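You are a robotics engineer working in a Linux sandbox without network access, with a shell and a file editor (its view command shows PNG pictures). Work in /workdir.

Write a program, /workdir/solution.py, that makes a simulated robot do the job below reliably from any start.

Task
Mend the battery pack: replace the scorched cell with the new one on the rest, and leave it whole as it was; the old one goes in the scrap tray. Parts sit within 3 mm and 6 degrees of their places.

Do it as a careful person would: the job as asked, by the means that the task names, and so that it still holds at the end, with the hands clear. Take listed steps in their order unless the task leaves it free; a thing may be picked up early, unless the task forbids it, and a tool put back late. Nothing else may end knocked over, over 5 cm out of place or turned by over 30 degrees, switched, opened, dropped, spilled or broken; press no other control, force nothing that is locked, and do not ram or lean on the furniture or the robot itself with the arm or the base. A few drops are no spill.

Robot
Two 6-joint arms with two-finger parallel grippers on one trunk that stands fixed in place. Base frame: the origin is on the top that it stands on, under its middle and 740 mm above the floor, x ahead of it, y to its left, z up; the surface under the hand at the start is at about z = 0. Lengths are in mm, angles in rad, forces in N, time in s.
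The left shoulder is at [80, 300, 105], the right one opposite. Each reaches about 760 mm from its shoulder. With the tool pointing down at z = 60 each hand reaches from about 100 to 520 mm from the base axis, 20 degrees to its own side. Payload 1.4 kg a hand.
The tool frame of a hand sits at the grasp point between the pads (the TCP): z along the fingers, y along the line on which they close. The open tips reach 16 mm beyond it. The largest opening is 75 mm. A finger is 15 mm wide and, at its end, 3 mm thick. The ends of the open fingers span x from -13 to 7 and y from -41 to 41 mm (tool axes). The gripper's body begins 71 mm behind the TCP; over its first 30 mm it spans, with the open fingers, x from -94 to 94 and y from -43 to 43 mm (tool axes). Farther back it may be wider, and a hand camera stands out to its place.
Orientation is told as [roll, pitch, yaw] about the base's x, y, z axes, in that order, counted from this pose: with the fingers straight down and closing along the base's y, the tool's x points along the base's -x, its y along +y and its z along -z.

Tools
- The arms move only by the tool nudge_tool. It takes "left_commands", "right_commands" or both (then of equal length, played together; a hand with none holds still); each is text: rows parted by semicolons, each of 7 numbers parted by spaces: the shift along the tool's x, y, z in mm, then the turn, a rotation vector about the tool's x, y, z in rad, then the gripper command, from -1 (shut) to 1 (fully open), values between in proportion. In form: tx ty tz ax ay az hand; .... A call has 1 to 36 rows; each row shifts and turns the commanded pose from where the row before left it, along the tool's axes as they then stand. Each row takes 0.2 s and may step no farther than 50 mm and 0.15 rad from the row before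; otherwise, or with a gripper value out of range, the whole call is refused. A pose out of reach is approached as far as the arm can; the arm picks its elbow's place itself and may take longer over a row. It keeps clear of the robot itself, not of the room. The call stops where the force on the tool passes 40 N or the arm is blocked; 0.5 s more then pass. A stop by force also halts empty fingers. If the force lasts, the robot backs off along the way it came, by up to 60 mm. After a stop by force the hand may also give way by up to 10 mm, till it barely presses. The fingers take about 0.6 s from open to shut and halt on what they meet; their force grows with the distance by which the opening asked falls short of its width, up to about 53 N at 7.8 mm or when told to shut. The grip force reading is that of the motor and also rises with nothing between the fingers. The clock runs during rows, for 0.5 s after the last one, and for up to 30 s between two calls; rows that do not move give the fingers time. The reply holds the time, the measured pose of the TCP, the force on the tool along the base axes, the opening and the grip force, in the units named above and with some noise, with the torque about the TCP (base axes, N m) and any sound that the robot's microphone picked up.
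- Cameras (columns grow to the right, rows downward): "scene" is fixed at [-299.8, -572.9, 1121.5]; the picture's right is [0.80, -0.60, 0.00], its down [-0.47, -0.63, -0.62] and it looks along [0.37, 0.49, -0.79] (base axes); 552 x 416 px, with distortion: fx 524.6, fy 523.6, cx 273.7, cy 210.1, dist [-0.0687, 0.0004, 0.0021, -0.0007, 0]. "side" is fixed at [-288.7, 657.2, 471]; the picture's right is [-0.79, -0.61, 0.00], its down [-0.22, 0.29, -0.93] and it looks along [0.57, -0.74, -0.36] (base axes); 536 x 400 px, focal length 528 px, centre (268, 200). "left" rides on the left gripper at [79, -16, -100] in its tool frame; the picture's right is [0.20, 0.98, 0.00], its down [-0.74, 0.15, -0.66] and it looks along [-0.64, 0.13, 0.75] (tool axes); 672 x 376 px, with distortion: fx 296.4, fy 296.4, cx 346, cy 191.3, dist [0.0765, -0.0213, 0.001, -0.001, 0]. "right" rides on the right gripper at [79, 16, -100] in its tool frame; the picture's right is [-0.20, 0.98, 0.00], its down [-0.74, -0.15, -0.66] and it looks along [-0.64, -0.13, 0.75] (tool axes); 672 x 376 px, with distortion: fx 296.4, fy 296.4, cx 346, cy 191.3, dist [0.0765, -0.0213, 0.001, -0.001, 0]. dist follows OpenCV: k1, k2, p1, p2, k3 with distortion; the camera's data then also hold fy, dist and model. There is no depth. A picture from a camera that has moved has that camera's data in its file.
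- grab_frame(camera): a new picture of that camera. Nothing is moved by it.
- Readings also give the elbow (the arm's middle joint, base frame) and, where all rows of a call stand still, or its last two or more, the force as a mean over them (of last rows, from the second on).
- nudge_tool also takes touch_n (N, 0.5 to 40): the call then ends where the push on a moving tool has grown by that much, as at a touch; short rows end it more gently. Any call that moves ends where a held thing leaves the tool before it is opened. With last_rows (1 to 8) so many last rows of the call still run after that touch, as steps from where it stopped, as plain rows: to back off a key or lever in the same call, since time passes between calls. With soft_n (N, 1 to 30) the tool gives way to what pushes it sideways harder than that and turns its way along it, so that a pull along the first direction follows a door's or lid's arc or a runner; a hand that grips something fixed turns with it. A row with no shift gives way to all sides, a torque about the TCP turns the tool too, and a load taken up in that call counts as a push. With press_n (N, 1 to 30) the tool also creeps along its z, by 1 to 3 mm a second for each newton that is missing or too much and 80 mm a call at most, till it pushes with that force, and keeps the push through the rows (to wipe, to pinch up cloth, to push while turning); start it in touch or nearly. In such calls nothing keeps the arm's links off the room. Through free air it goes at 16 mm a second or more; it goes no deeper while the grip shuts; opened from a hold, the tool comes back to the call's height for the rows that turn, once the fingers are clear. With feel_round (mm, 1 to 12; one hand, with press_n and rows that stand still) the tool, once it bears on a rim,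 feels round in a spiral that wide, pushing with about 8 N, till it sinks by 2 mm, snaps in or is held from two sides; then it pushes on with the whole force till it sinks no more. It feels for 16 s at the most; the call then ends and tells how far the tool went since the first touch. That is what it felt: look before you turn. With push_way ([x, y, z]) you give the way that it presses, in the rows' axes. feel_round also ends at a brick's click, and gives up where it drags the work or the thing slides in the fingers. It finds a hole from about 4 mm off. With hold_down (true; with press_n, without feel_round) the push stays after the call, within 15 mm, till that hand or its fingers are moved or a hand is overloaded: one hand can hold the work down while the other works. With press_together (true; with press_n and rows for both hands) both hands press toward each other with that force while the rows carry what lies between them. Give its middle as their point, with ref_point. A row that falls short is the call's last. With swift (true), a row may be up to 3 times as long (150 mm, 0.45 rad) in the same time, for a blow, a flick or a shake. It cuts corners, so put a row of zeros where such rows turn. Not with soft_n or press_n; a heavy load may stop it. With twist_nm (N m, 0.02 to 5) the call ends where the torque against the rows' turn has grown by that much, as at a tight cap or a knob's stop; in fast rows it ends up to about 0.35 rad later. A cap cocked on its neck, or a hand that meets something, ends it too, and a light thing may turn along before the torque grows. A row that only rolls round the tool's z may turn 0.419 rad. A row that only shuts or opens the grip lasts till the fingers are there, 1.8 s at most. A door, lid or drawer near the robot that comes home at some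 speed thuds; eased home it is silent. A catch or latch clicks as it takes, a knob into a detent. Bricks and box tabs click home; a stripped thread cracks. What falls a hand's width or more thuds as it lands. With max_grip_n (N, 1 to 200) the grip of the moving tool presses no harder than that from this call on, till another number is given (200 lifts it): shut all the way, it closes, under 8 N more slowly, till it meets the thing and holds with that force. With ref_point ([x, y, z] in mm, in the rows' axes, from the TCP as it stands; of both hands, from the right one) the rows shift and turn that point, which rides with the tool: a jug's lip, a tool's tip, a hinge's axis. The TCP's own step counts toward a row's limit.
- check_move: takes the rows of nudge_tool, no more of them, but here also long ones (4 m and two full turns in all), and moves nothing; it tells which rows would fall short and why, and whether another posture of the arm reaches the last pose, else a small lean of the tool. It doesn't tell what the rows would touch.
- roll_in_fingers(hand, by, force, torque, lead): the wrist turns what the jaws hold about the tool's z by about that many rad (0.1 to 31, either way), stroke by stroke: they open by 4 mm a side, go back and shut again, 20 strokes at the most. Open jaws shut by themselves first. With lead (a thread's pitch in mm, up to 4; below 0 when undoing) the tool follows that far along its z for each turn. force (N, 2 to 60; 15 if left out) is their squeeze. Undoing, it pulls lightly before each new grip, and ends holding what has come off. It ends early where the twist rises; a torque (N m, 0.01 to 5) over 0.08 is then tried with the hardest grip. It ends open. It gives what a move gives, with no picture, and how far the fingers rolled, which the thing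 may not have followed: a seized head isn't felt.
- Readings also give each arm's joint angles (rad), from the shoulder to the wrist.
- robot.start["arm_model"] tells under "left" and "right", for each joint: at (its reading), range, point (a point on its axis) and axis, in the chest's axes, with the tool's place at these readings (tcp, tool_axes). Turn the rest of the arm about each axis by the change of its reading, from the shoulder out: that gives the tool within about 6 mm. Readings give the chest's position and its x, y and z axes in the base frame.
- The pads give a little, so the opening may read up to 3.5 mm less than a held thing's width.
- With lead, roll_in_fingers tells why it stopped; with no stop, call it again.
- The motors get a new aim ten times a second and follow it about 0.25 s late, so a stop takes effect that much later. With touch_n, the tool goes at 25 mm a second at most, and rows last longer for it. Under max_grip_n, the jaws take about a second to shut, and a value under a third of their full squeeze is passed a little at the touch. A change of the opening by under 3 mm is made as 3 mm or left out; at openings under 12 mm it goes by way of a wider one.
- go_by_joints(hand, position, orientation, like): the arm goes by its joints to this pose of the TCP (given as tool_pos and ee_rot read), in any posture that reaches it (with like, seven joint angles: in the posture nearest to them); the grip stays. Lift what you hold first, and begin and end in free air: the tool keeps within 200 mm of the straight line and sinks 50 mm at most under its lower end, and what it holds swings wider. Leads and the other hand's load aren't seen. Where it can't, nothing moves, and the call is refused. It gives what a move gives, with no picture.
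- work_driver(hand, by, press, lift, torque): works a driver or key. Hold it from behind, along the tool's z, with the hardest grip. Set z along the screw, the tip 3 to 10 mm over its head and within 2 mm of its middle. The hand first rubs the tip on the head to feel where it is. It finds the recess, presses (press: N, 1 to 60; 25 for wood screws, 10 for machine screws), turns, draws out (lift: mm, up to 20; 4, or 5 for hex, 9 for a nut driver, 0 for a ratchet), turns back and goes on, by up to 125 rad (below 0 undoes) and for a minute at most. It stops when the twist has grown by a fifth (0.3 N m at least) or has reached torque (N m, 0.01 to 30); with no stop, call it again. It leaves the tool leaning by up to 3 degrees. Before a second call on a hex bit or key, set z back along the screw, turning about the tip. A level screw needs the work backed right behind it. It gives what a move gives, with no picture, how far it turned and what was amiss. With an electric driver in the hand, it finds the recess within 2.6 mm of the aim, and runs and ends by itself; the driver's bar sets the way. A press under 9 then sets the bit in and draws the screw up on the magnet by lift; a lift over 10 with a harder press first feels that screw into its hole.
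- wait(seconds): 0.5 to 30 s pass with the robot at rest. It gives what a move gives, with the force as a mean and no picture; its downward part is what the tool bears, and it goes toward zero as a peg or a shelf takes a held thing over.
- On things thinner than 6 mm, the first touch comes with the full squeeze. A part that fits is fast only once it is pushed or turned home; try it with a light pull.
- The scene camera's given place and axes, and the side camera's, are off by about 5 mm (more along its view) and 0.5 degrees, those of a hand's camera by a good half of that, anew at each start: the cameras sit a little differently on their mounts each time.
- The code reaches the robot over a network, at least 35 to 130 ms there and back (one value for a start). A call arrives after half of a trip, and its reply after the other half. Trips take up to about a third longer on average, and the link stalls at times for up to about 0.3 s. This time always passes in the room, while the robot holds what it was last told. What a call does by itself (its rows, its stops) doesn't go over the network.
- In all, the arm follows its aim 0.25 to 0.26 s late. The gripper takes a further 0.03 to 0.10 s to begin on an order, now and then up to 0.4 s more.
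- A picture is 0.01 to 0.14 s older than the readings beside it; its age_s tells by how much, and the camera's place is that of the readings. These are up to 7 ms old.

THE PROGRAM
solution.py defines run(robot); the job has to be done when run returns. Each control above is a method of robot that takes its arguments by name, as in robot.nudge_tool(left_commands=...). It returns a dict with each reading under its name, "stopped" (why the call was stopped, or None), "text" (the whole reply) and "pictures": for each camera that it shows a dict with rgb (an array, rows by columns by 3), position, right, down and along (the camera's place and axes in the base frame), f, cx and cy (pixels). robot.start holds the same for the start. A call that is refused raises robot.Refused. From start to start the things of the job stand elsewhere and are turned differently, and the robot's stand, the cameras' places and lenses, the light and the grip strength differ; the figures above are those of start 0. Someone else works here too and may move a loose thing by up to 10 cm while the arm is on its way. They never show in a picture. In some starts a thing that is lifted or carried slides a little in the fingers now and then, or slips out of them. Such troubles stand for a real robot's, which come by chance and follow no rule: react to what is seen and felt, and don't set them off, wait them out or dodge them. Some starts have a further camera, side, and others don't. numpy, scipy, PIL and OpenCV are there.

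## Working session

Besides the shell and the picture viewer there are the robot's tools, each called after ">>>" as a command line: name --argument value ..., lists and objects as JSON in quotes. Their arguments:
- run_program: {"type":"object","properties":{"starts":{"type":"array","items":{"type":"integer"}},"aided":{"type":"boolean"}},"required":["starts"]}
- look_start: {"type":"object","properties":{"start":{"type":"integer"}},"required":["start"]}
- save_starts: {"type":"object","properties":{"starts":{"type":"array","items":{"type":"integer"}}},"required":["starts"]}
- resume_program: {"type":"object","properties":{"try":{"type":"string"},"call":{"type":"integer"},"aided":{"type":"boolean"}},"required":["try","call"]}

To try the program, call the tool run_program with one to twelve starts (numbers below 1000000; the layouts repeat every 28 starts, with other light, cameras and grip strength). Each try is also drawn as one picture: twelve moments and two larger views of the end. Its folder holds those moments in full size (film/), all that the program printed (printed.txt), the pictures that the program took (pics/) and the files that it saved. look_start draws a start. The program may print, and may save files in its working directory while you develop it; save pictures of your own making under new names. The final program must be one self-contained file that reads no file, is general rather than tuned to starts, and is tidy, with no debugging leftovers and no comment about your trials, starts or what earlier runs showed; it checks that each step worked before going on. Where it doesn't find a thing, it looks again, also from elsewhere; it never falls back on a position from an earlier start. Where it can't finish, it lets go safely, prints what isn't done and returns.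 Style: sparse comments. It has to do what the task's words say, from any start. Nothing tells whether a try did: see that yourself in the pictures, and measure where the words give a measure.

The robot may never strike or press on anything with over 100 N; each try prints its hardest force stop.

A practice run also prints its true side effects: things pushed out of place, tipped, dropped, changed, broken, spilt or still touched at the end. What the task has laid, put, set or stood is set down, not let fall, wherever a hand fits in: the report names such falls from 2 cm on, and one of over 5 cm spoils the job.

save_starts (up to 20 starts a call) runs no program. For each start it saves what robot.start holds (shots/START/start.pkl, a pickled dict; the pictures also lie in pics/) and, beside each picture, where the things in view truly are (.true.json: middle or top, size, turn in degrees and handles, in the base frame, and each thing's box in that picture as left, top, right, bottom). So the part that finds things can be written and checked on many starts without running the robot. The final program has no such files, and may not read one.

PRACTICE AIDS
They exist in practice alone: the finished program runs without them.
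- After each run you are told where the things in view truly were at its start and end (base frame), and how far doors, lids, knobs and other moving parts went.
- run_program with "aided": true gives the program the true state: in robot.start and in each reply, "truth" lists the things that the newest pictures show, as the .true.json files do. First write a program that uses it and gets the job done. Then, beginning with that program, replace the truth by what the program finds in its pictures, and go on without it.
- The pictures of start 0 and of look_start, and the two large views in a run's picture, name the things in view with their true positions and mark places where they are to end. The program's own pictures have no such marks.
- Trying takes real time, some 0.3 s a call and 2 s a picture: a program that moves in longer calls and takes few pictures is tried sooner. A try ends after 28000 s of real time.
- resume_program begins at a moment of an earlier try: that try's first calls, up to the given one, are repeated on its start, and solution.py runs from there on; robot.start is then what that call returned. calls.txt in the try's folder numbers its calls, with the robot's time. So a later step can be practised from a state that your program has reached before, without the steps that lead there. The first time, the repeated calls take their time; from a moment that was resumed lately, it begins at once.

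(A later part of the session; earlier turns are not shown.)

```bash
cd /workdir; ls; wc -l src/*; cat build.sh
```

```text
__pycache__
build.sh
dev
pics
runs
shots
solution.py
src
start0
truth.txt
v
  123 src/a_base.py
  239 src/b_arm.py
  120 src/c_view.py
  110 src/d_parts.py
  426 src/e_scene.py
  349 src/f_plan.py
  619 src/g_task.py
 1986 total
#!/bin/bash
# usage: build.sh [final | resume FOLDER CALL]
cd /workdir; cat src/[a-g]_*.py > solution.py
if [ "$1" != final ]; then cat dev/tail.py >> solution.py; fi
if [ "$1" = resume ]; then sed -i "s/^RESUME = None/RESUME = ('$2', $3)/" solution.py; fi
python3 -m py_compile solution.py && wc -l solution.py
```

```bash
cd /workdir; sed -n 1,420p src/g_task.py
```

```text
# ---------------------------------------------------------------- the job

SURVEY = [(-0.15, 1.95), (0.25, 1.0), (0, -1.0), (0.1, -1.9)]
WORTH_MOVING, MISSES_IN_A_ROW, MISSES_IN_ALL = 1.0, 10, 40
LID_TRIES = [(0, 0.3), (0, 0.3), (0, 1.4), (0, -0.8), (1.2, 0.3), (-1.2, 0.3)]
CELL_SPANS = np.linspace((-20, 27, -31), (20, 31, -27), 8).T
TRAY_SEATS = [(0, shift(z=13) @ turn(Z, angle)) for angle in np.arange(12) * np.pi / 6]


class Job:
    def __init__(self, robot):
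        self.robot = robot
        self.arms = left, right = [Arm(robot, 'left', 1), Arm(robot, 'right', -1)]
        left.other, right.other = right, left
        self.scene = Scene(self.arms)
        self.done, self.origin, self.benches, self.misses = set(), None, [], 0

    # Looking

    def look(self, arm, wanted=(), pictures=None):
        view = View((pictures or self.robot.grab_frame(camera=arm.name)['pictures'])[arm.name], arm)
        self.scene.observe(view, [self.scene.root(part) for part in wanted])
        return view

    def confirm(self, arm, part):
        view, root = self.look(arm, [part]), self.scene.root(part)
        if root.seen is not view:
            root.seen = None
            raise Setback('the %s is not where it was' % root.name)

    def survey(self, wanted, pictures=None):
        """Looks all over the table from above."""
        scene = self.scene
        first = [scene.shell] * (scene.shell in wanted)
        views = [self.look(arm, first, pictures) for arm in self.arms if pictures]
        for arm in self.arms:
            self.go_home(arm)
        for arm in self.arms:
            for wrist in SURVEY:
                arm.follow([mirrored(arm, np.r_[-0.65, -0.25, -0.27, 1.48, wrist])], 40)
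                views.append(self.look(arm, first))
            self.go_home(arm)
        for view in views:
            scene.age(view.arm, view.q)
            for part in wanted:
                if part is not scene.shell:
                    scene.track(view, part, part.seen is None)
            scene.chart(view)

    def view_of(self, point, eyes, across=False):
        """Looks at a point from a side other than those of the earlier looks."""
        cost, *plan = plan_view(self.scene, point, eyes, across)
        if cost > UNFIT:
            raise Setback('there is no place to look from')
        arm, q = plan
        self.go_home(arm.other)
        self.travel(arm, q)
        eyes.append((arm.pose() @ arm.mount)[:3, 3])
        return arm

    def find(self, part):
        part, eyes = self.scene.root(part), []
        while part.seen is None and part.local is not None and len(eyes) < 3:
            point = self.scene.pose(part)[:3, 3]
            if plan_view(self.scene, point, eyes, False)[0] > UNFIT:
                break
            self.look(self.view_of(point, eyes), [part])
        if part.seen is None:
            self.survey([part])
        if part.seen is None:
            raise Setback('the %s is not to be seen' % part.name)

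    def inspect(self):
        """Tells which bay holds the scorched cell, and which way each cell points."""
        scene, eyes = self.scene, []
        sums = np.zeros((len(BAYS), 3, 2))
        scene.put(scene.contents, scene.shell, shift(), SEATED)
        self.find(scene.shell)
        for x in (0, 70, -70, 0):
            view = self.look(self.view_of(apply(scene.pose(scene.shell), [x, 0, 12]), eyes, True), [scene.shell])
            facing = offset(scene.pose(scene.shell) @ BAYS[0], scene.camera(view))[1:3]
            y, z = 8.5 * facing / norm(facing)
            for i, bay in enumerate(BAYS):
                sums[i] += [view.greenness(scene.patch(view, bay[0, 3] + span, (y - 3, y, y + 3), 12 + z))
                            for span in CELL_SPANS]
            middles, fronts, backs = (sums[..., 1] / (sums[..., 0] + 0.01)).T
            ways = backs - fronts
            if sums[..., 0].min() > 0.5 and (middles < 0.3).sum() == 1 and abs(ways).min() > 0.25:
                for cell, i in zip([scene.old] + scene.cells, np.argsort(middles)):
                    cell.seat = BAYS[i] @ turn(Z, np.pi * (ways[i] < 0))
                    scene.put(cell, scene.shell, cell.seat, SEATED * [4, 1, 1, 1, 1, 1])
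                scene.new.seat, scene.contents.parent, scene.contents.local = scene.old.seat, None, None
                return scene.track(view, scene.shell, True)
        scene.shell.seen = None
        raise Setback('the scorched cell was not made out')

    # Moving

    def travel(self, arm, q):
        if q is None:
            raise Setback('a pose is out of reach')
        arm.follow(Space(self.scene, arm, max(arm.width, arm.opening)).path(q), 25 if self.scene.load(arm) else 38)

    def go_home(self, arm):
        if not arm.in_step:
            arm.reset_aim()
        if abs(arm.q - mirrored(arm, HOME)).max() > 0.1:
            arm.opening = 0
            self.travel(arm, mirrored(arm, HOME))

    def over(self, arm, T, height):
        """A load comes and goes straight up and down, an empty hand along its fingers."""
        return (raised if self.scene.load(arm) else backed)(T, height)

    def rise(self, arm, height=HOVER, leave=raised):
        goals = (leave(arm.pose(), height * share) for share in (1, 0.8, 0.6, 0.4))
        arm.line(next((goal for goal in goals if arm.joints(goal) is not None), arm.pose()), 12, free=False)

    def hover(self, arm, part, tool, height=HOVER):
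        """Brings the tool over its pose in the part's frame, following the part by sight."""
        scene = self.scene
        scene.target = arm, scene.pose(part) @ tool
        high = arm.joints(self.over(arm, scene.pose(part) @ tool, height + 25))
        higher = self.misses % 2 == 1 or not scene.load(arm)
        extra = 25 * (higher and Space(scene, arm, arm.opening).cost(high) < 2)
        for _ in range(4):
            self.travel(arm, arm.joints(self.over(arm, scene.pose(part) @ tool, height + extra)))
            self.confirm(arm, part)
            goal = scene.pose(part) @ tool
            if Space(scene, arm, arm.width, scene.shell, True, part).work(goal, exits=()) > UNFIT:
                raise Setback('the %s has to be reached another way' % part.name)
            error = offset(self.over(arm, goal, height + extra), arm.pose())
            if norm(error[:3]) < 12 and norm(error[3:]) < 0.1:
                return
        raise Setback('the hand did not come to rest over the %s' % part.name)

    def descend(self, arm, part, tool, height, tolerance):
        for first in (True, False):
            before = self.over(arm, self.scene.pose(part) @ tool, height)
            arm.line(before, 12)
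            if self.look(arm, [part]) is self.scene.root(part).seen or not first:
                break
            arm.line(self.over(arm, self.scene.pose(part) @ tool, HOVER), 12)
            self.confirm(arm, part)
        goal = self.over(arm, self.scene.pose(part) @ tool, height)
        if norm((goal - before)[:3, 3]) > 12:
            raise Setback('the %s has moved' % part.name)
        arm.settle(goal, tolerance)

    # Handling

    def close_on(self, arm, part, tool, opening):
        scene, arm.opening = self.scene, opening
        self.hover(arm, part, tool)
        self.descend(arm, part, tool, 22, 1.2)
        arm.line(scene.pose(part) @ tool, 8)
        arm.settle(scene.pose(part) @ tool, 1.5, tries=3)
        if norm(offset(scene.pose(part) @ tool, arm.pose())[:3]) > (6 if part.round and not part.parent else 4):
            raise Setback('the fingers did not get round the %s' % part.name)
        arm.grip(0)
        if not -4 < arm.width - part.width(tool) < 2:
            arm.held_width = 0
            raise Setback('the fingers missed the %s' % part.name)
        scene.shake(scene.root(part), 1.5)

    def held_as(self, arm, part, grasp, local):
        """Where the part lies in the fingers that have just shut on it."""
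        error = offset(arm.pose() @ inverse(grasp), self.scene.pose(part))
        closing = abs(local[1, :3]).round()
        return local @ twist(error * np.r_[1 - closing, closing])

    def take(self, arm, part, local):
        self.scene.bare |= self.scene.distances(self.scene.family(part)) < 15
        self.scene.put(part, arm, local, IN_HAND)
        arm.weight, part.dropped = part.weight, False

    def release(self, arm, parent, local, spread):
        arm.ease_off()
        self.scene.put(self.scene.load(arm), parent, local, spread)
        arm.let_go()
        self.rise(arm)

    def came_free(self, arm):
        with contextlib.suppress(Setback):
            low = HOVER + 25 - arm.pose()[2, 3]
            if not self.scene.load(arm) and arm.opening == 0 and arm.width > 5:
                arm.let_go()
            if low > 15:
                self.rise(arm, low, raised if self.scene.load(arm) else backed)
            return True

    def withdraw(self):
        """Brings both hands up into free air, a pulling one first."""
        order = sorted(self.arms, key=lambda arm: -arm.force)
        for arm in order:
            with contextlib.suppress(Setback):
                arm.ease_off()
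        stuck = [arm for arm in order if not self.came_free(arm)]
        for arm in stuck:
            with contextlib.suppress(Setback):
                if arm.other not in stuck:
                    self.go_home(arm.other)
            self.came_free(arm)
        for arm in self.arms:
            if not arm.in_step:
                arm.reset_aim()

    def goal_cost(self, arm, part, local, base, seats):
        return min(plan_place(self.scene, arm, part, local, base, seats)[0], RELAY) if seats else 0

    def best_grasp(self, part, pose, base, seats):
        return plan_pick(self.scene, part, pose, lambda arm, local: self.goal_cost(arm, part, local, base, seats))

    def pick(self, part, base=None, seats=()):
        """Takes a loose part, if possible so that it can go straight to one of the seats."""
        self.find(part)
        cost, *plan = self.best_grasp(part, self.scene.pose(part), base, seats)
        if cost > UNFIT and part.round:
            cost, *plan = plan_pick(self.scene, part, self.scene.pose(part), lambda arm, local: 0, far_grasps)
        if cost > UNFIT:
            part.seen = None
            raise Setback('the %s is out of reach' % part.name)
        arm, grasp, local = plan
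        self.go_home(arm.other)
        self.close_on(arm, part, grasp, opening_for(part, grasp))
        self.take(arm, part, self.held_as(arm, part, grasp, local))
        if part is self.scene.shell:
            self.origin = self.origin or (arm, arm.q, part.local)
        self.rise(arm)

    def hold_down(self, arm, part, hold, opening):
        arm.opening = opening
        if opening:
            self.close_on(arm, part, hold, opening)
        else:
            self.hover(arm, part, hold)
            self.descend(arm, part, hold, 12, 1.0)
            arm.line(raised(self.scene.pose(part) @ hold, -2), 6, free=False)
        arm.push(-HARDEST, rows=5)

    def pull_out(self, part, base=None, seats=()):
        """One hand holds the pack down while the other pulls the part out of its seat."""
        scene = self.scene
        self.find(scene.shell)
        cost, *plan = plan_pull(scene, part, lambda arm, local: self.goal_cost(arm, part, local, base, seats) / 6)
        if cost > UNFIT:
            self.done.discard(scene.shell)
            raise Setback('both hands do not fit in at the %s' % part.name)
        puller, grasp, local, (held, hold, opening) = plan
        holder = puller.other
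        self.go_home(puller)
        self.hold_down(holder, held, hold, opening)
        self.close_on(puller, part, grasp, opening_for(part, grasp))
        gap = (holder.pose() - scene.pose(held) @ hold)[:3, 3]
        if norm(gap[:2]) > 13 or gap[2] < -18:
            raise Setback('the holding fingers slid off')
        local, q, start = self.held_as(puller, part, grasp, local), puller.q, puller.pose()
        pressed = holder.pose()[2, 3]
        for force in np.linspace(0, HARDEST, 10)[2:]:
            # As the part comes free, the hand may leap so fast that the robot stops it.
            with contextlib.suppress(Setback):
                puller.push(force, q, 2)
            yielded = max(holder.pose()[2, 3] - pressed, 0)
            lift = puller.pose()[2, 3] - start[2, 3] - 2.2 * yielded
            if lift > 22 or yielded > 4 or not puller.force:
                break
        if puller.emptied() or 10 < lift <= 22:
            scene.drop(part)
            raise Setback('the %s did not come out cleanly' % part.name)
        if lift <= 22:
            scene.tight = True
            self.done.discard(scene.shell)
            raise Setback('the %s sits too tight' % part.name)
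        self.take(puller, part, local)
        with contextlib.suppress(Shortfall):
            puller.line(raised(start, HOVER), 15, free=False)
        self.withdraw()
        scene.shake(scene.shell, 3)
        self.look(holder, [scene.shell])

    def lay_down(self, arm, base, seat):
        """Sets the held part down on the table or in the tray."""
        scene, part = self.scene, self.scene.load(arm)
        if base:
            self.hover(arm, base, seat @ inverse(part.local))
        else:
            scene.target = arm, seat @ inverse(part.local)
            self.travel(arm, arm.joints(raised(seat @ inverse(part.local), HOVER)))
            self.look(arm, [part])
        goal = scene.pose(base) @ seat @ inverse(part.local)
        arm.line(raised(goal, 10), 10)
        arm.settle(raised(goal, 10), 2.5, apply(part.local, part.ends()), 3)
        arm.line(raised(goal, -4), 5, free=False)
        floor = part.lowest(goal @ part.local)
        # A part that could not be seen in the fingers may hang lower than thought.
        if (scene.pose(part) - goal @ part.local)[2, 3] > 13 + (0 if part.seen else 5 * min(self.misses, 2)):
            scene.bare &= norm(MAP - goal[:3, 3] * [1, 1, 0]) > 30
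            raise Setback('something lies under the %s' % part.name)
        self.release(arm, None, raised(part.flat(scene.pose(part)), floor), LAID)
        self.look(arm, [part])

    def park(self, part, base=None, seats=()):
        """Lays the held part on bare table, from where it can go on to one of the seats."""
        scene, arm = self.scene, part.parent
        self.go_home(arm.other)
        space, options = Space(scene, arm, arm.width + 14, alone=True), []
        near = scene.pose(part)
        if seats:
            near = shift(*([330, 0, 0] - near[:3, 3])) @ near
        elif part in scene.clips:
            near = scene.pose(scene.shell) @ shift(2.2 * part.seat[0, 3])
        for cost, spot in free_spots(scene, part, near)[:2000]:
            if len(options) == 40:
                break
            cost += space.work(spot @ inverse(part.local))
            if cost < UNFIT:
                options.append((cost, spot))
        if seats:
            options = [(cost + self.best_grasp(part, spot, base, seats)[0], spot) for cost, spot in options]
        cost, *spot = cheapest(options)
        if cost > UNFIT:
            raise Setback('there is no room to put the %s down' % part.name)
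        self.lay_down(arm, None, *spot)

    def set_down_here(self, part):
        """Lowers the held part till it meets whatever lies below, and lets go."""
        arm, start = part.parent, part.parent.pose()
        for depth in np.arange(10, part.lowest(self.scene.pose(part)) + 20, 10):
            arm.line(raised(start, -depth), 5, free=False)
            if (arm.pose() - start)[2, 3] + depth > 12:
                break
        self.release(arm, None, self.scene.pose(part), ASKEW)

    def fetch(self, part, base, seats):
        """Gets the part into a hand that can take it to a seat, by way of the table if need be."""
        for _ in range(4):
            if base:
                self.find(base)
            if part.parent not in self.arms:
                self.pick(part, base, seats)
            cost, *seat = plan_place(self.scene, part.parent, part, part.local, base, seats)
            if cost < RELAY:
                self.go_home(part.parent.other)
                return part.parent, *seat
            self.park(part, base, seats)
        raise Setback('no grasp takes the %s to its place' % part.name)

    def move(self, part, seats, base=None):
        arm, seat = self.fetch(part, base, seats)
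        self.lay_down(arm, base, seat)

    def lower(self, arm, part, seat, entry, clearance):
        """Lowers the held part so that it is exactly over its seat at the height where it enters."""
        goal = self.scene.pose(self.scene.shell) @ seat @ inverse(part.local)
        q = arm.joints(raised(goal, entry))
        if q is None:
            raise Setback('a pose is out of reach')
        q[1] += clearance / jacobian(arm.side, q)[2, 1]
        arm.line(arm.pose(q), 10)
        arm.settle(arm.pose(q), 0.5, apply(part.local, part.ends()), 8)
        arm.dip(clearance + 4, 4)

    def misfit(self, part, seat):
        """How far the part's ends are from their places in the pack."""
        pose = inverse(self.scene.pose(self.scene.shell) @ seat) @ self.scene.pose(part)
        return apply(pose, part.ends()) - part.ends()

    def press_in(self, arm, part, seat, force):
        scene, arm.sounds = self.scene, ''
        arm.line(scene.pose(scene.shell) @ seat @ inverse(part.local), 4, free=False)
        q = arm.q
        for share in (0.35, 0.6, 0.8, 1) if force > 10 else (1,):
            if not arm.sounds:
                arm.push(-force * share, q, 2)
        arm.push(-3)
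        scene.shake(scene.shell, 1)
        scene.P = scene.loosened(part, SLID / 5, arm.pose())

    # Steps

    def bring_pack(self):
        """Puts the pack where both hands can work on it, unless it lies well enough."""
        pack = self.scene.shell
        if pack.parent is None:
            self.find(pack)
            self.benches = plan_bench(self.scene)
        if pack.parent or self.benches[0][0] > WORTH_MOVING:
            self.move(pack, self.benches)
        self.done.add(pack)

    def take_off_clip(self):
        scene = self.scene
        if scene.shell not in self.done or self.misses > 1:
            self.bring_pack()
        clips = [clip for clip in scene.clips if clip.parent is scene.shell]
        self.pull_out(min(clips, key=lambda clip: plan_pull(scene, clip)[0]))

    def return_pack(self):
        scene, (arm, q, local) = self.scene, self.origin
        spots = [(0, scene.shell.flat(arm.pose(q) @ local))]
        if on_map(scene.distances([scene.tray]), apply(spots[0][1], np.linspace(*scene.shell.ends()))).min() < 20:
            spots = free_spots(scene, scene.shell, spots[0][1], 3)[:20]
        self.move(scene.shell, spots)
        self.origin = None

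    def take_off_lid(self):
        scene, lid = self.scene, self.scene.lid
        self.pick(lid, None, varied(lid, free_spots(scene, lid, scene.pose(lid)), 80, 30))

    def in_tray(self):
        scene = self.scene
        self.find(scene.tray)
        self.find(scene.old)
        return (abs(offset(scene.pose(scene.tray), scene.pose(scene.old))[:3]) < (52, 37, 30)).all()

    def scrap_old_cell(self):
        if self.scene.old.parent or not self.in_tray():
            self.move(self.scene.old, TRAY_SEATS, self.scene.tray)
        self.done.add(self.scene.old)
        self.scene.old.dropped = False
```

```bash
cd /workdir; sed -n 420,620p src/g_task.py
```

```text
        self.scene.old.dropped = False

    def check_tray(self):
        scene = self.scene
        scene.tray.seen = scene.old.seen = None
        if not self.in_tray():
            self.done.remove(scene.old)
            raise Setback('the scorched cell is not in the tray')
        self.done.add(scene.tray)

    def insert_new_cell(self):
        scene, cell = self.scene, self.scene.new
        arm, seat = self.fetch(cell, scene.shell, [(0, cell.seat)])
        self.hover(arm, scene.shell, seat @ inverse(cell.local))
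        self.descend(arm, scene.shell, seat @ inverse(cell.local), 22, 2)
        self.lower(arm, cell, seat, 12, 7)
        self.press_in(arm, cell, seat, 30)
        self.release(arm, scene.shell, seat, SEATED)
        self.check_new_cell()

    def check_new_cell(self):
        """Measures the height of the cell's ends from the side."""
        scene, cell = self.scene, self.scene.new
        arm = self.view_of(scene.pose(cell)[:3, 3], [], True)
        scene.put(cell, scene.shell, cell.seat, SEATED * [5, 2, 20, 1, 100, 10])
        if self.look(arm, [cell]) is not cell.seen or self.misfit(cell, cell.seat)[:, 2].max() > 3:
            raise Setback('the new cell is not home')
        scene.put(cell, scene.shell, cell.seat, SEATED * [4, 1, 2, 1, 10, 1])
        self.done.add(cell)

    def press_new_cell(self):
        """Presses on the higher end of a cell that has not gone home."""
        scene, cell = self.scene, self.scene.new
        place = np.clip(300 * cell.local[2, 0], -15, 15)
        scene.put(cell, scene.shell, cell.seat, SEATED)
        spaces = [Space(scene, arm, 0, scene.shell, alone=True) for arm in self.arms]
        holds = [hold for _, hold, _ in presses_on(cell, range(-20, 21, 10))]
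        cost, arm, hold = cheapest((space.work(scene.pose(cell) @ hold, -FIRM, [backed]) + abs(hold[0, 3] - place) / 8,
                                    space.arm, hold) for space in spaces for hold in holds)
        if cost > UNFIT:
            raise Setback('the new cell is out of reach')
        self.go_home(arm.other)
        self.hold_down(arm, cell, raised(hold, 4), 0)
        self.withdraw()
        self.check_new_cell()

    def close_lid(self):
        scene, lid = self.scene, self.scene.lid
        arm, seat = self.fetch(lid, scene.shell, [(0, lid.seat)])
        self.hover(arm, scene.shell, plan_aside(scene, arm, seat @ inverse(lid.local)), 0)
        arm.line(raised(scene.pose(scene.shell) @ seat @ inverse(lid.local), 30), 12)
        x, y = LID_TRIES[self.misses % len(LID_TRIES)]
        way = scene.plug.local[1, 1] if scene.plug in scene.known() else (-1) ** self.misses
        self.lower(arm, lid, shift(x, way * y) @ seat, 8, 10)
        # The rim may catch on the connector: it slides off that, or else the clips draw it off.
        self.press_in(arm, lid, shift(y=-2.5 * way) @ seat, 8)
        self.look(arm, [lid])
        if self.misfit(lid, seat)[:, 2].max() > 4.5:
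            raise Setback('the lid did not go on')
        self.release(arm, scene.shell, seat, SEATED)
        self.done.add(lid)

    def stand_up(self, clip):
        """Gives a fallen clip a quarter turn: the hand takes it leaning one way and sets it down leaning the other."""
        scene, pose = self.scene, self.scene.pose(clip)
        if clip.parent is None:
            axis = pose[:3, 1] if pose[2, 2] < -0.7 else np.cross(pose[:3, 2], [0, 0, 1])
            clip.handle = inverse(pose) @ raised(shift(*pose[:3, 3]) @ turn(Z, np.arctan2(-axis[0], axis[1])), 3)
        seats = [(cost / 2 + risk, clip.resting(shift(*spot[:3, 3]) @ turn(Z, angle) @ turn(Y, np.pi / 2 - short)
                                                @ inverse(clip.handle)))
                 for cost, spot in varied(clip, free_spots(scene, clip, pose), 90, 6)
                 for angle in np.arange(12) * np.pi / 6 for short, risk in ((0.15, 0), (0.3, 2.5))]
        self.move(clip, seats)

    def stands(self, clip):
        """Whether the clip is upright, or was so when the hand took it."""
        if clip.parent:
            return np.allclose(clip.handle, np.eye(4))
        self.find(clip)
        clip.handle = np.eye(4)
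        return self.scene.pose(clip)[2, 2] > 0.7

    def retrieve(self, part):
        """Goes on with a part that has slipped on its way out of the pack."""
        scene = self.scene
        self.find(part)
        pose = inverse(scene.pose(scene.shell) @ part.seat) @ scene.pose(part)
        if part is scene.lid:
            self.take_off_lid()
        elif norm(pose[:3, 3] * [1, 1, 0.5]) < 7 and abs(pose[0, 0]) > 0.97:
            scene.put(part, scene.shell, part.seat, SEATED * 3)
            part.dropped = False
        elif part is scene.old:
            self.scrap_old_cell()
        elif self.stands(part):
            self.pick(part)
        else:
            self.stand_up(part)

    def clip_on(self, clip):
        scene, pack = self.scene, self.scene.shell
        if not self.stands(clip):
            return self.stand_up(clip)
        arm, seat = self.fetch(clip, pack, [(0, clip.seat)] + [(4, clip.seat @ turn(Z, np.pi))] * (self.misses > 6))
        self.hover(arm, pack, seat @ inverse(clip.local))
        for x, y in (0, 0), (0, 0), (1.5, 1), (-1.5, -1):
            self.descend(arm, pack, seat @ inverse(clip.local), 30, 3)
            self.lower(arm, clip, shift(x, y) @ seat, 22, 7)
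            arm.line(raised(scene.pose(pack) @ shift(x) @ seat @ inverse(clip.local), 4), 6, free=False)
            if self.misfit(clip, seat)[:, 2].mean() < 13:
                self.look(arm, [pack])
                arm.settle(raised(scene.pose(pack) @ shift(x) @ seat @ inverse(clip.local), 3), 0.8)
                self.press_in(arm, clip, shift(x) @ seat, HARDEST)
                if arm.sounds:
                    self.done.add(clip)
                    return self.release(arm, pack, seat, SEATED * 3)
            scene.P = scene.loosened(clip, SLID / 5, arm.pose())
        raise Setback('a clip did not snap home')

    def next_step(self):
        """What is to be done next, in words and as a function; None when all is done."""
        scene = self.scene
        held = next((part for part in scene.parts if part.parent in self.arms), None)
        if scene.new not in self.done:
            if held in [scene.lid] + scene.clips:
                return 'put the %s aside' % held.name, lambda: self.park(held)
            for part in [scene.lid, scene.old] + scene.clips:
                if part.dropped:
                    return 'take up the fallen %s' % part.name, lambda: self.retrieve(part)
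            if any(clip.parent is scene.shell for clip in scene.clips):
                return 'take off a clip', self.take_off_clip
            if scene.lid.parent is scene.shell:
                return 'take off the lid', self.take_off_lid
            if scene.old.seat is None:
                return 'find the scorched cell', self.inspect
            if scene.old.parent is scene.shell:
                return 'take out the scorched cell', lambda: self.pull_out(scene.old, scene.tray, TRAY_SEATS)
            if scene.old not in self.done:
                return 'lay the scorched cell in the tray', self.scrap_old_cell
            if scene.new.parent is scene.shell:
                return 'press the new cell home', self.press_new_cell
            return 'put in the new cell', self.insert_new_cell
        if scene.lid not in self.done:
            return 'put on the lid', self.close_lid
        for clip in sorted(scene.clips, key=lambda clip: clip is not held):
            if clip not in self.done:
                return 'put on a clip', lambda: self.clip_on(clip)
        if self.origin is not None:
            return 'put the pack back', self.return_pack
        if scene.old not in self.done:
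            return 'lay the scorched cell in the tray', self.scrap_old_cell
        if scene.tray not in self.done:
            return 'check the tray', self.check_tray

    def recover(self):
        scene = self.scene
        for arm in self.arms:
            if arm.emptied():
                arm.held_width = arm.weight = 0
                if scene.load(arm):
                    scene.drop(scene.load(arm))
        self.withdraw()
        if scene.shell.local is not None:
            scene.shake(scene.shell, 3)

    def attempt(self, task, action):
        scene = self.scene
        scene.target = None
        try:
            action()
            scene.failed, self.misses = [], 0
        except (Setback, np.linalg.LinAlgError) as setback:
            print('Could not %s this time: %s.' % (task, setback))
            scene.failed += [scene.target] if scene.target else []
            self.misses += 1
            self.recover()

    def finish(self):
        """Sets down whatever is still held, at worst where it is, and takes both hands away."""
        for arm in self.arms:
            for action in [self.park] * 3 + [self.set_down_here] * 2:
                if part := self.scene.load(arm):
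                    self.attempt('set the %s down' % part.name, lambda: action(part))
        for arm in self.arms * 2:
            if not self.scene.load(arm):
                self.attempt('take the %s hand away' % arm.name, lambda: self.go_home(arm))

    def run(self):
        wanted = [self.scene.shell, self.scene.tray, self.scene.new]
        self.attempt('look around', lambda: self.survey(wanted, self.robot.start['pictures']))
        setbacks = 0
        while (step := self.next_step()) and self.misses < MISSES_IN_A_ROW and setbacks < MISSES_IN_ALL:
            self.attempt(*step)
            setbacks += self.misses > 0
        self.finish()
        print('Not done: %s, and all that follows.' % step[0] if step else 'The pack is mended.')


def run(robot):
    Job(robot).run()
```

```bash
cd /workdir; cat src/a_base.py src/b_arm.py src/d_parts.py
```

```text
"""Replaces the scorched cell of a battery pack, using both arms and their hand cameras."""
import contextlib
import itertools
import re

import cv2
import numpy as np
from scipy import ndimage
from scipy.spatial.transform import Rotation

X, Y, Z = 0, 1, 2


class Setback(Exception):
    """A step did not work, but may be tried again."""


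class Shortfall(Setback):
    """The robot ended a move short of its own body or of the other arm."""


# ---------------------------------------------------------------- geometry

def shift(x=0.0, y=0.0, z=0.0):
    T = np.eye(4)
    T[:3, 3] = x, y, z
    return T


def turn(axis, angle):
    T = np.eye(4)
    i, j = (axis + 1) % 3, (axis + 2) % 3
    T[i, i] = T[j, j] = np.cos(angle)
    T[j, i] = np.sin(angle)
    T[i, j] = -T[j, i]
    return T


def inverse(T):
    out = np.eye(4)
    out[:3, :3] = T[:3, :3].T
    out[:3, 3] = -T[:3, 3] @ T[:3, :3]
    return out


def apply(T, points):
    return np.asarray(points) @ T[:3, :3].T + T[:3, 3]


def twist(v):
    T = shift(*v[:3])
    T[:3, :3] = cv2.Rodrigues(np.array(v[3:], float))[0]
    return T


def offset(A, B):
    """The shift and rotation vector that lead from pose A to pose B, in A's axes."""
    D = inverse(A) @ B
    return np.r_[D[:3, 3], Rotation.from_matrix(D[:3, :3]).as_rotvec()]


def raised(T, height):
    return shift(z=height) @ T


def heading(T):
    return np.arctan2(T[1, 0], T[0, 0])


def norm(v):
    return np.linalg.norm(v, axis=-1)


# ---------------------------------------------------------------- kinematics

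DOWN = turn(Y, np.pi)
TO_TOOL = shift(166.3, 0, -44) @ turn(Y, np.pi / 2)
AXES = Z, Y, Y, Y, Z, X
LINKS = [shift(20), shift(z=264), shift(245, 0, 60), shift(74), shift()]
LOWER = np.array([-2.3, -1.53, -1.24, -1.53, -1.53, -2.05])
UPPER = np.array([2.3, 2.05, 1.48, 1.53, 1.53, 2.05])


def chain(side, q):
    """The frames of the six joints and of the tool."""
    frames = [shift(60, 300 * side, 105) @ turn(Z, q[0])]
    for link, axis, angle in zip(LINKS, AXES[1:], q[1:]):
        frames.append(frames[-1] @ link @ turn(axis, angle))
    return frames + [frames[-1] @ TO_TOOL]


def forward(side, q):
    return chain(side, q)[-1]


def jacobian(side, q, point=(0, 0, 0)):
    frames = chain(side, q)
    axes = np.array([F[:3, axis] for F, axis in zip(frames, AXES)])
    levers = apply(frames[-1], point) - [F[:3, 3] for F in frames[:6]]
    return np.vstack([np.cross(axes, levers).T, axes.T])


def backward(side, T):
    wrist = T @ inverse(TO_TOOL)
    w = wrist[:3, 3] - [60, 300 * side, 105]
    swing = np.arctan2(w[1], w[0])
    M = turn(Z, -swing) @ wrist
    pitch = np.arctan2(-M[2, 0], M[0, 0])
    out, up = np.hypot(w[0], w[1]) - 20 - 74 * np.cos(pitch), w[2] + 74 * np.sin(pitch)
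    reach = np.hypot(out, up)
    cosine = (264 ** 2 + reach ** 2 - 245 ** 2 - 60 ** 2) / (2 * 264 * reach)
    if abs(cosine) > 1:
        return None
    shoulder = np.arctan2(out, up) - np.arccos(cosine)
    forearm = np.arctan2(264 * np.cos(shoulder) - up, out - 264 * np.sin(shoulder)) + np.arctan2(60, 245)
    return np.array([swing, shoulder, forearm - shoulder, pitch - forearm,
                     np.arcsin(np.clip(M[1, 0], -1, 1)), np.arctan2(-M[1, 2], M[1, 1])])


def joint_room(q):
    return min((q - LOWER).min(), (UPPER - q).min())


# ---------------------------------------------------------------- moving a soft arm

STIFFNESS = np.array([80, 80, 80, 10, 10, 10]) * 1e3
FRICTION = np.array([7, 22, 19, 18, 20, 13]) * 1e-3
BACKLASH = np.array([2.7, 0.5, 0.0, 1.0, 2.0, 2.0]) * 1e-3
# An arm's calibration: joint offsets, posture-bound joint errors, backlash, base pose, camera mount.
OFFSETS, DRIFT, SLACK, BASE, MOUNT = (slice(i, i + 6) for i in range(0, 30, 6))
CALIBRATION_SPREAD = np.r_[[0.02] * 3, [0.06] * 3, np.array([1.2, 1.5, 1.5, 4, 3, 2]) * 1e-3, [8e-4] * 6,
                           [5] * 3, [0.012] * 3, [2, 2, 3], [0.006] * 3]
FINGER = np.array([(-3, 1.5, 9, 7), (-5, 3, -5, 11), (-8, 6, -22, 15), (-12, 10, -45, 21), (-38, 6, -50, 17),
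                   (-15, 12, -65, 24), (-66, 8, -68, 19)])
PALM = np.array([(-20, 18, -85, 30), (-20, -18, -85, 30), (-62, 16, -89, 30), (-62, -16, -89, 30),
                 (-42, 0, -125, 36), (-40, 0, -157, 36), (79, -16, -112, 26), (30, -8, -115, 15),
                 (-83, 0, -76, 14)] + [(x, y, -76, 14) for x in (-83, -46, -8) for y in (-31, 31)])
LIMBS = np.array([(5, 0, 50, 48), (-5, 0, 22, 52), (195, 0, 60, 38), (145, 0, 60, 38), (95, 0, 60, 38),
                  (45, 0, 50, 42), (0, 0, 0, 48), (0, 0, 195, 42), (0, 0, 130, 42), (0, 0, 65, 42)])
SPHERE_FRAMES = [6] * (2 * len(FINGER) + len(PALM)) + [4, 3, 2, 2, 2, 2, 2, 1, 1, 1]
# The robot counts an arm as blocked that lags much farther behind its aim than this.
LONGEST_LAG, WIDEST_LAG = 104, np.repeat([0.172, 0.33], 3)
JOINT_SETS = [list(s) for n in range(1, 7) for s in itertools.combinations(range(6), n)]


def read_pose(reply, name):
    roll, pitch, yaw = reply[name + '_ee_rot']
    return shift(*reply[name + '_tool_pos']) @ turn(Z, yaw) @ turn(Y, pitch) @ turn(X, roll) @ DOWN


class Arm:
    def __init__(self, robot, name, side):
        self.robot, self.name, self.side = robot, name, side
        self.calibration = np.zeros(30)
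        self.lead = np.array([FRICTION, -FRICTION])
        self.gap = np.zeros(6)
        self.q = self.aim = self.read_joints(robot.start)
        self.other, self.in_step = None, False
        self.width = self.opening = robot.start[name + '_gripper_width']
        self.sounds, self.gain = '', np.ones(3)
        self.held_width = self.weight = self.force = 0
        picture = robot.start['pictures'][name]
        u, _, v = np.linalg.svd(np.array([picture[k] for k in ('right', 'down', 'along')]).T)
        camera = shift(*picture['position'])
        camera[:3, :3] = u @ v
        self.mount = inverse(forward(side, self.q)) @ camera

    def read_joints(self, reply):
        r, s = reply[self.name + '_joint angles'], self.side
        q = np.array([-s * r[0], r[1], r[3] - np.pi / 2, r[4], s * (r[5] - np.pi / 2), -s * r[6]])
        T = forward(s, q)
        weights = np.repeat([1 / 0.15, 1 / 0.001], 3)
        error = (offset(T, read_pose(reply, self.name)).reshape(2, 3) @ T[:3, :3].T).ravel() * weights
        J = jacobian(s, q) * weights[:, None]
        return q + np.linalg.solve(J.T @ J + np.eye(6) / 0.0006 ** 2, J.T @ error)

    def refresh(self, reply):
        q = self.read_joints(reply)
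        self.gap = np.clip(self.gap + (q - self.q) / BACKLASH.max(), -1, 1)
        self.q, self.width = q, reply[self.name + '_gripper_width']
        self.sounds += str(reply.get('heard') or '')

    def bias(self, gap=None, change=0):
        c = self.calibration + change
        return c[OFFSETS] + c[DRIFT] - (BACKLASH + c[SLACK]) * (self.gap if gap is None else gap)

    def pose(self, q=None, gap=None, change=0):
        """Where the tool truly is at the joint readings q."""
        base = twist((self.calibration + change)[BASE])
        return base @ forward(self.side, (self.q if q is None else q) + self.bias(gap, change))

    def spheres(self, q=None, width=None):
        """Centres and radii that cover the arm: where it truly is, and where the robot takes it to be."""
        q = self.q if q is None else q
        frames = np.array([twist(self.calibration[BASE]) @ chain(self.side, q + self.bias()), chain(self.side, q)])
        finger = FINGER + [0, (self.width if width is None else width) / 2, 0, 0]
        balls = np.vstack([finger, finger * [1, -1, 1, 1], PALM * [1, self.side, 1, 1], LIMBS])
        spheres = (frames[:, SPHERE_FRAMES] @ (balls * [1, 1, 1, 0] + [0, 0, 0, 1])[..., None])[..., 0]
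        spheres[..., 3] = balls[:, 3]
        return spheres

    def joints(self, T):
        """The joint readings that put the tool at T, or None."""
        q = backward(self.side, inverse(twist(self.calibration[BASE])) @ T)
        return None if q is None or joint_room(q - self.bias()) < 0 else q - self.bias()

    def send(self, aims, still=1):
        """Commands joint aims as rows, and keeps account of the commanded pose that they add up to."""
        stops = [self.aim]
        for aim in np.clip(np.reshape(aims, (-1, 6)), LOWER, UPPER):
            step = offset(forward(self.side, stops[-1]), forward(self.side, aim))
            stops += list(np.linspace(stops[-1], aim, int(max(norm(step[:3]) / 42, norm(step[3:]) / 0.13)) + 2)[1:])
        stops += stops[-1:] * still
        for i in range(0, len(stops) - 1, 36):
            self.command(stops[i:i + 37])

    def command(self, stops):
        poses, grip = [forward(self.side, q) for q in stops], np.clip(self.opening / 37.5 - 1, -1, 1)
        rows = [offset(a, b) for a, b in zip(poses, poses[1:])]
        text = '; '.join(' '.join('%.5f' % v for v in (*row, grip)) for row in rows)
        try:
            reply = self.robot.nudge_tool(**{self.name + '_commands': text})
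        except self.robot.Refused:
            self.in_step = False
            raise Setback('the %s arm refused a move' % self.name) from None
        self.refresh(reply)
        self.other.refresh(reply)
        self.aim, lost = stops[-1], self.emptied()
        for arm in self, self.other:
            if reply['stopped'] or lost:
                arm.in_step = False
            if reply['stopped']:
                arm.aim, arm.force = arm.q, 0
        if lost and not reply['stopped']:
            self.aim, self.force = self.q + self.leading(0), 0
        if lost or reply['stopped']:
            raise Setback('the %s hand %s' % (self.name, 'lost its load' if lost else 'was held up'))
        if short := re.search(r'out of reach.*?row (\d+).*?short by ([\d.]+) mm', reply['text']):
            row = min(int(short[1]), len(rows))
            missing = min(1, float(short[2]) / (norm(rows[row - 1][:3]) + 0.1))
            self.aim, self.in_step = stops[row] + (stops[row - 1] - stops[row]) * missing, False
            raise Shortfall('the %s arm came too near the rest of the robot' % self.name)

    def reset_aim(self):
        """Makes the robot's commanded pose known again; needs free air."""
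        T = forward(self.side, np.clip(self.q, LOWER, UPPER))
        angles = Rotation.from_matrix((T @ DOWN)[:3, :3]).as_euler('xyz')
        try:
            self.refresh(self.robot.go_by_joints(hand=self.name, position=T[:3, 3].tolist(),
                                                 orientation=angles.tolist()))
            self.aim, self.in_step = backward(self.side, T), True
        except self.robot.Refused:
            pass

    def grip(self, opening):
        self.opening, self.held_width, self.weight = opening, 0, 0
        self.send([], still=4)
        self.held_width = self.width if opening == 0 else 0

    def emptied(self):
        return self.width < self.held_width - 5

    def let_go(self):
        """Opens the fingers, but not so far that they wedge themselves between walls."""
        width = self.width
        self.grip(min(width + 14, 75))
        if self.width < self.opening - 2:
            self.grip((width + self.width) / 2 + 0.7)

    def leading(self, way):
        """How far the aim has to lead each joint to move it up, down or, at way 0, not at all."""
        return self.lead.mean(0) + way * (self.lead[0] - self.lead[1]) / 2 + self.give(self.q, self.weight)

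    def give(self, q, force):
        return jacobian(self.side, q)[2] * force / STIFFNESS

    def learn_lead(self, way, extra=0):
        seen = np.clip((self.aim - self.q - self.give(self.q, self.weight) + extra) * way, 0, 2.5 * FRICTION) * way
        for j in np.flatnonzero(way * self.in_step):
            self.lead[int(way[j] < 0), j] += 0.35 * (seen[j] - self.lead[int(way[j] < 0), j])

    def follow(self, path, pace=30, free=True):
        """Runs through joint waypoints at about `pace` mm a row."""
        path = np.array([self.q] + list(path))
        poses = [forward(self.side, q) for q in path]
        steps = np.array([offset(a, b) for a, b in zip(poses, poses[1:])])
        along = np.r_[0, np.cumsum(np.maximum(norm(steps[:, :3]), 280 * norm(steps[:, 3:])) + 1e-6)]
        count = np.arange(int(along[-1] / pace) + 3) + 1
        speed = np.minimum(1, np.minimum(count / 2.5, count[::-1] / 4))
        marks = np.cumsum(speed) / speed.sum() * along[-1]
        stops = np.array([np.interp(marks, along, joint) for joint in path.T]).T
        rates = np.diff(stops, axis=0, prepend=[self.q])
        ways = np.clip(rates / (0.08 * abs(rates).max(1, keepdims=True) + 1e-4), -1, 1)
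        self.force = 0
        self.send(stops + self.leading(ways))
        way = np.trunc(ways[-1])
        self.gap = np.where(way != 0, way, self.gap)
        if free and along[-1] > 10:
            self.learn_lead(way)

    def line(self, goal, pace=20, free=True):
        start = self.pose()
        step = offset(start, goal)
        path = [self.joints(start @ twist(step * t)) for t in np.linspace(0, 1, int(norm(step[:3]) / 8) + 2)[1:]]
        if any(q is None for q in path):
            raise Setback('a pose is out of reach')
        self.follow(path, pace, free)

    def settle(self, goal, tolerance, points=((0, 0, 0),), tries=5):
        """Trims single joints till the given tool points are in place; the others rest on their friction."""
        def error():
            T = self.pose()
            spin = T[:3, :3] @ offset(T, goal)[3:]
            return (apply(goal, points) - apply(T, points)) * [1, 1, 0.4], spin * 25

        for _ in range(tries):
            gaps, spin = error()
            if max(norm(gaps).max(), norm(spin)) < tolerance:
                return True
            blocks = [jacobian(self.side, self.q + self.bias(), p) for p in points]
            J = np.vstack([b[:3] * [[1], [1], [0.4]] for b in blocks] + [blocks[0][3:] * 25])
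            wanted = np.r_[gaps.ravel(), spin]
            options = []
            for chosen in JOINT_SETS:
                step = np.zeros(6)
                step[chosen] = np.linalg.lstsq(J[:, chosen], wanted, rcond=None)[0]
                noise = np.sum((J[:, chosen] * 0.0007) ** 2) + np.sum((J * step * 0.12) ** 2)
                options.append((np.sum((wanted - J @ step) ** 2) + noise, step))
            step = min(options, key=lambda option: option[0])[1]
            way, before = np.sign(step), self.q
            step += abs(way) * (way - self.gap) * (BACKLASH + self.calibration[SLACK])
            self.send([self.q + step + self.leading(way) - way * 0.001])
            self.learn_lead(way, way * 0.002 * (way * (self.q - before) < 0.0007))
        gaps, spin = error()
        return max(norm(gaps).max(), norm(spin)) < tolerance

    def dip(self, depth, rows=3):
        """Goes down by the shoulder alone, which is more repeatable than a move of all joints."""
        way = np.eye(6)[1]
        step = way * depth / -jacobian(self.side, self.q)[2, 1]
        self.send([self.q + self.leading(way) + step * t for t in np.linspace(0, 1, rows + 1)])

    def pushing(self, q, force):
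        """The aim at which the tool, held up at q, pushes upward with that force, and the share that can be had."""
        give = self.give(q, force)
        lead = self.leading(0) + give + 0.5 * FRICTION * np.clip(give / 0.02, -1, 1)
        lag = norm(apply(forward(self.side, q + lead) - forward(self.side, q), [0, 0, -60]))
        room = np.minimum(np.where(lead > 0, UPPER - q, q - LOWER).clip(0) + 0.03, WIDEST_LAG)
        share = 1 / max(1, lag / LONGEST_LAG, (abs(lead) / room).max())
        return q + share * lead, share

    def push(self, force, q=None, rows=3):
        """Pushes as hard as asked, or else as hard as the robot allows."""
        aim, self.force = self.pushing(self.q if q is None else q, force)[0], force
        with contextlib.suppress(Shortfall):
            self.send(np.linspace(self.aim, aim, rows + 1)[1:])

    def ease_off(self):
        if self.force:
            self.send(np.linspace(self.aim, self.q + self.leading(0), 4)[1:])
            self.force = 0

# ---------------------------------------------------------------- parts

class Solid:
    """A box, or a rod along x, of one colour, with points and directions along its edges."""

    def __init__(self, colour, xs, ys, zs, rod=False):
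        self.colour, self.rod = colour, rod
        self.low, self.high = np.sort(np.array([xs, ys, zs], float)).T
        self.middle, self.half = (self.low + self.high) / 2, (self.high - self.low) / 2
        self.hull = np.array(list(itertools.product(xs, ys, zs)) * 2, float)
        points, ways = [], []
        if rod:
            angles = np.arange(16) * np.pi / 8
            ring = np.c_[0 * angles, np.cos(angles), np.sin(angles)]
            points = [[x, 0, 0] + self.middle * [0, 1, 1] + ring * self.half[1] for x in xs]
            ways = [np.cross([1, 0, 0], ring)] * 2
            self.hull = np.vstack(points)[::2]
        for axis in () if rod else np.flatnonzero(self.half > 1.4):
            for corner in self.hull[:8]:
                if corner[axis] == self.low[axis] and (self.half[Z] > 0.2 or corner[Z] == self.high[Z]):
                    points.append(self.along(corner, axis))
                    ways.append(0 * points[-1] + np.eye(3)[axis])
        self.points, self.ways = np.vstack(points), np.vstack(ways)

    def along(self, point, axis):
        count = int(2 * (2 * self.half[axis]) ** 0.65)
        line = np.tile(point, (count, 1))
        line[:, axis] = np.linspace(self.low[axis] + 1, self.high[axis] - 1, count)
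        return line

    def edges(self, eye):
        _, y, z = eye - self.middle
        if not self.rod or np.hypot(y, z) <= self.half[1]:
            return self.points, self.ways
        angles = np.arctan2(z, y) + np.array([-1, 1]) * np.arccos(self.half[1] / np.hypot(y, z))
        sides = np.vstack([self.along(self.middle + self.half * [0, np.cos(a), np.sin(a)], X) for a in angles])
        return np.vstack([self.points, sides]), np.vstack([self.ways, 0 * sides + [1, 0, 0]])

    def depths(self, eye, ways):
        """How far along each ray from the eye the solid is met."""
        ends = (np.array([self.low, self.high])[..., None] - eye[:, None]) / (ways + 1e-12)
        enter, leave = ends.min(0), ends.max(0)
        if self.rod:
            start, square = (eye - self.middle)[1:], ways[1] ** 2 + ways[2] ** 2 + 1e-12
            nearest = -(start @ ways[1:]) / square
            chord = nearest ** 2 - (start @ start - self.half[1] ** 2) / square
            chord = np.sign(chord) * np.sqrt(abs(chord))
            enter[1:], leave[1:] = nearest - chord, nearest + chord
        enter = enter.max(0)
        return np.where((enter <= leave.min(0)) & (enter > 0), enter, np.inf)


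def both(half):
    return np.array([-half, half])


def cell_solids(colour, face=TABLE):
    """The wrap, the red band at the positive end, and the bare faces, which mirror what the cell lies on."""
    pieces = (colour, (-32.4, 26), 8.8), (RED, (26, 32.4), 8.9), (face, (-32.5, -31), 8.1), (face, (31, 32.5), 8.1)
    return [Solid(shade, xs, both(radius), both(radius), True) for shade, xs, radius in pieces]


SHELL = [Solid(DARK, both(148), both(17), (0, 5.8))] + [
    Solid(DARK, (142 * s, 145.5 * s), both(13.5), (0, 13.7)) for s in (-1, 1)] + [
    Solid(HIDDEN, (x - 4, x + 4), both(9.5), (2.5, 21.5), True) for x in range(-138, 139, 69)]
PLUG = [Solid(DARK, both(24.3), (17, 30), (0, 8.6)), Solid(YELLOW, both(17.5), (21.5, 30.8), (3, 9.6))]
LID = [Solid(DARK, both(148), both(17), both(9.5)), Solid(WHITE, both(35.3), both(12.25), (9.7, 9.72))]
CLIP = [Solid(YELLOW, both(9.15), both(20.45), (10.7, 13.3))] + [
    Solid(YELLOW, both(9.15), (17.3 * s, 20.45 * s), (-13, 13.3)) for s in (-1, 1)]
TRAY = [Solid(RED, both(57), both(42), (0, 4))] + [
    Solid(RED, xs, ys, (2, 28)) for s in (-1, 1)
    for xs, ys in (((57 * s, 60 * s), both(43)), (both(58), (42 * s, 45 * s)))]
LID_SEAT = shift(z=15.5)
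CLIP_SEATS = [shift(x, 0, 15) for x in (-104, 104)]
BAYS = [shift(x, 0, 12) for x in (-103.5, -34.5, 34.5, 103.5)]
CONTENTS = [Solid(HIDDEN, both(136), both(8.7), (3.3, 20.7), True)] + [
    Solid(TEAL, bay[0, 3] + both(26), both(8.8), (3.2, 20.8), True) for bay in BAYS]


class Part:
    """A rigid thing whose parent is the table (None), another part or an arm."""

    def __init__(self, name, solids, marks=(), rests=(np.eye(4),), blur=1.0, play=1.0, depth=4.0,
                 handle=np.eye(4), weight=0.0):
        self.name, self.solids, self.marks, self.rests = name, solids, marks, rests
        self.blur, self.play, self.depth, self.handle, self.weight = blur, np.array(play), depth, handle, weight
        self.parent = self.local = self.laid = self.seen = self.seat = None
        self.round, self.dropped = solids[0].rod, False
        self.hull = np.vstack([solid.hull for solid in solids])

    def lowest(self, T):
        return apply(T, self.hull)[:, 2].min()

    def resting(self, T):
        """The pose T, moved up or down onto the table."""
        return raised(T, -self.lowest(T))

    def flat(self, T):
        """The pose T, tipped onto the nearest face and laid on the table."""
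        up = T[:3, abs(T[2, :3]).argmax()]
        tip = Rotation.align_vectors([0, 0, np.sign(up[2])], up)[0].as_rotvec()
        return self.resting(shift(*T[:3, 3]) @ twist(np.r_[0, 0, 0, tip]) @ shift(*-T[:3, 3]) @ T)

    def width(self, grasp):
        return np.ptp(apply(inverse(grasp), self.hull)[:, 1])

    def ends(self):
        return np.outer([-1, 1], [self.hull[:, 0].max(), 0, 0])
```

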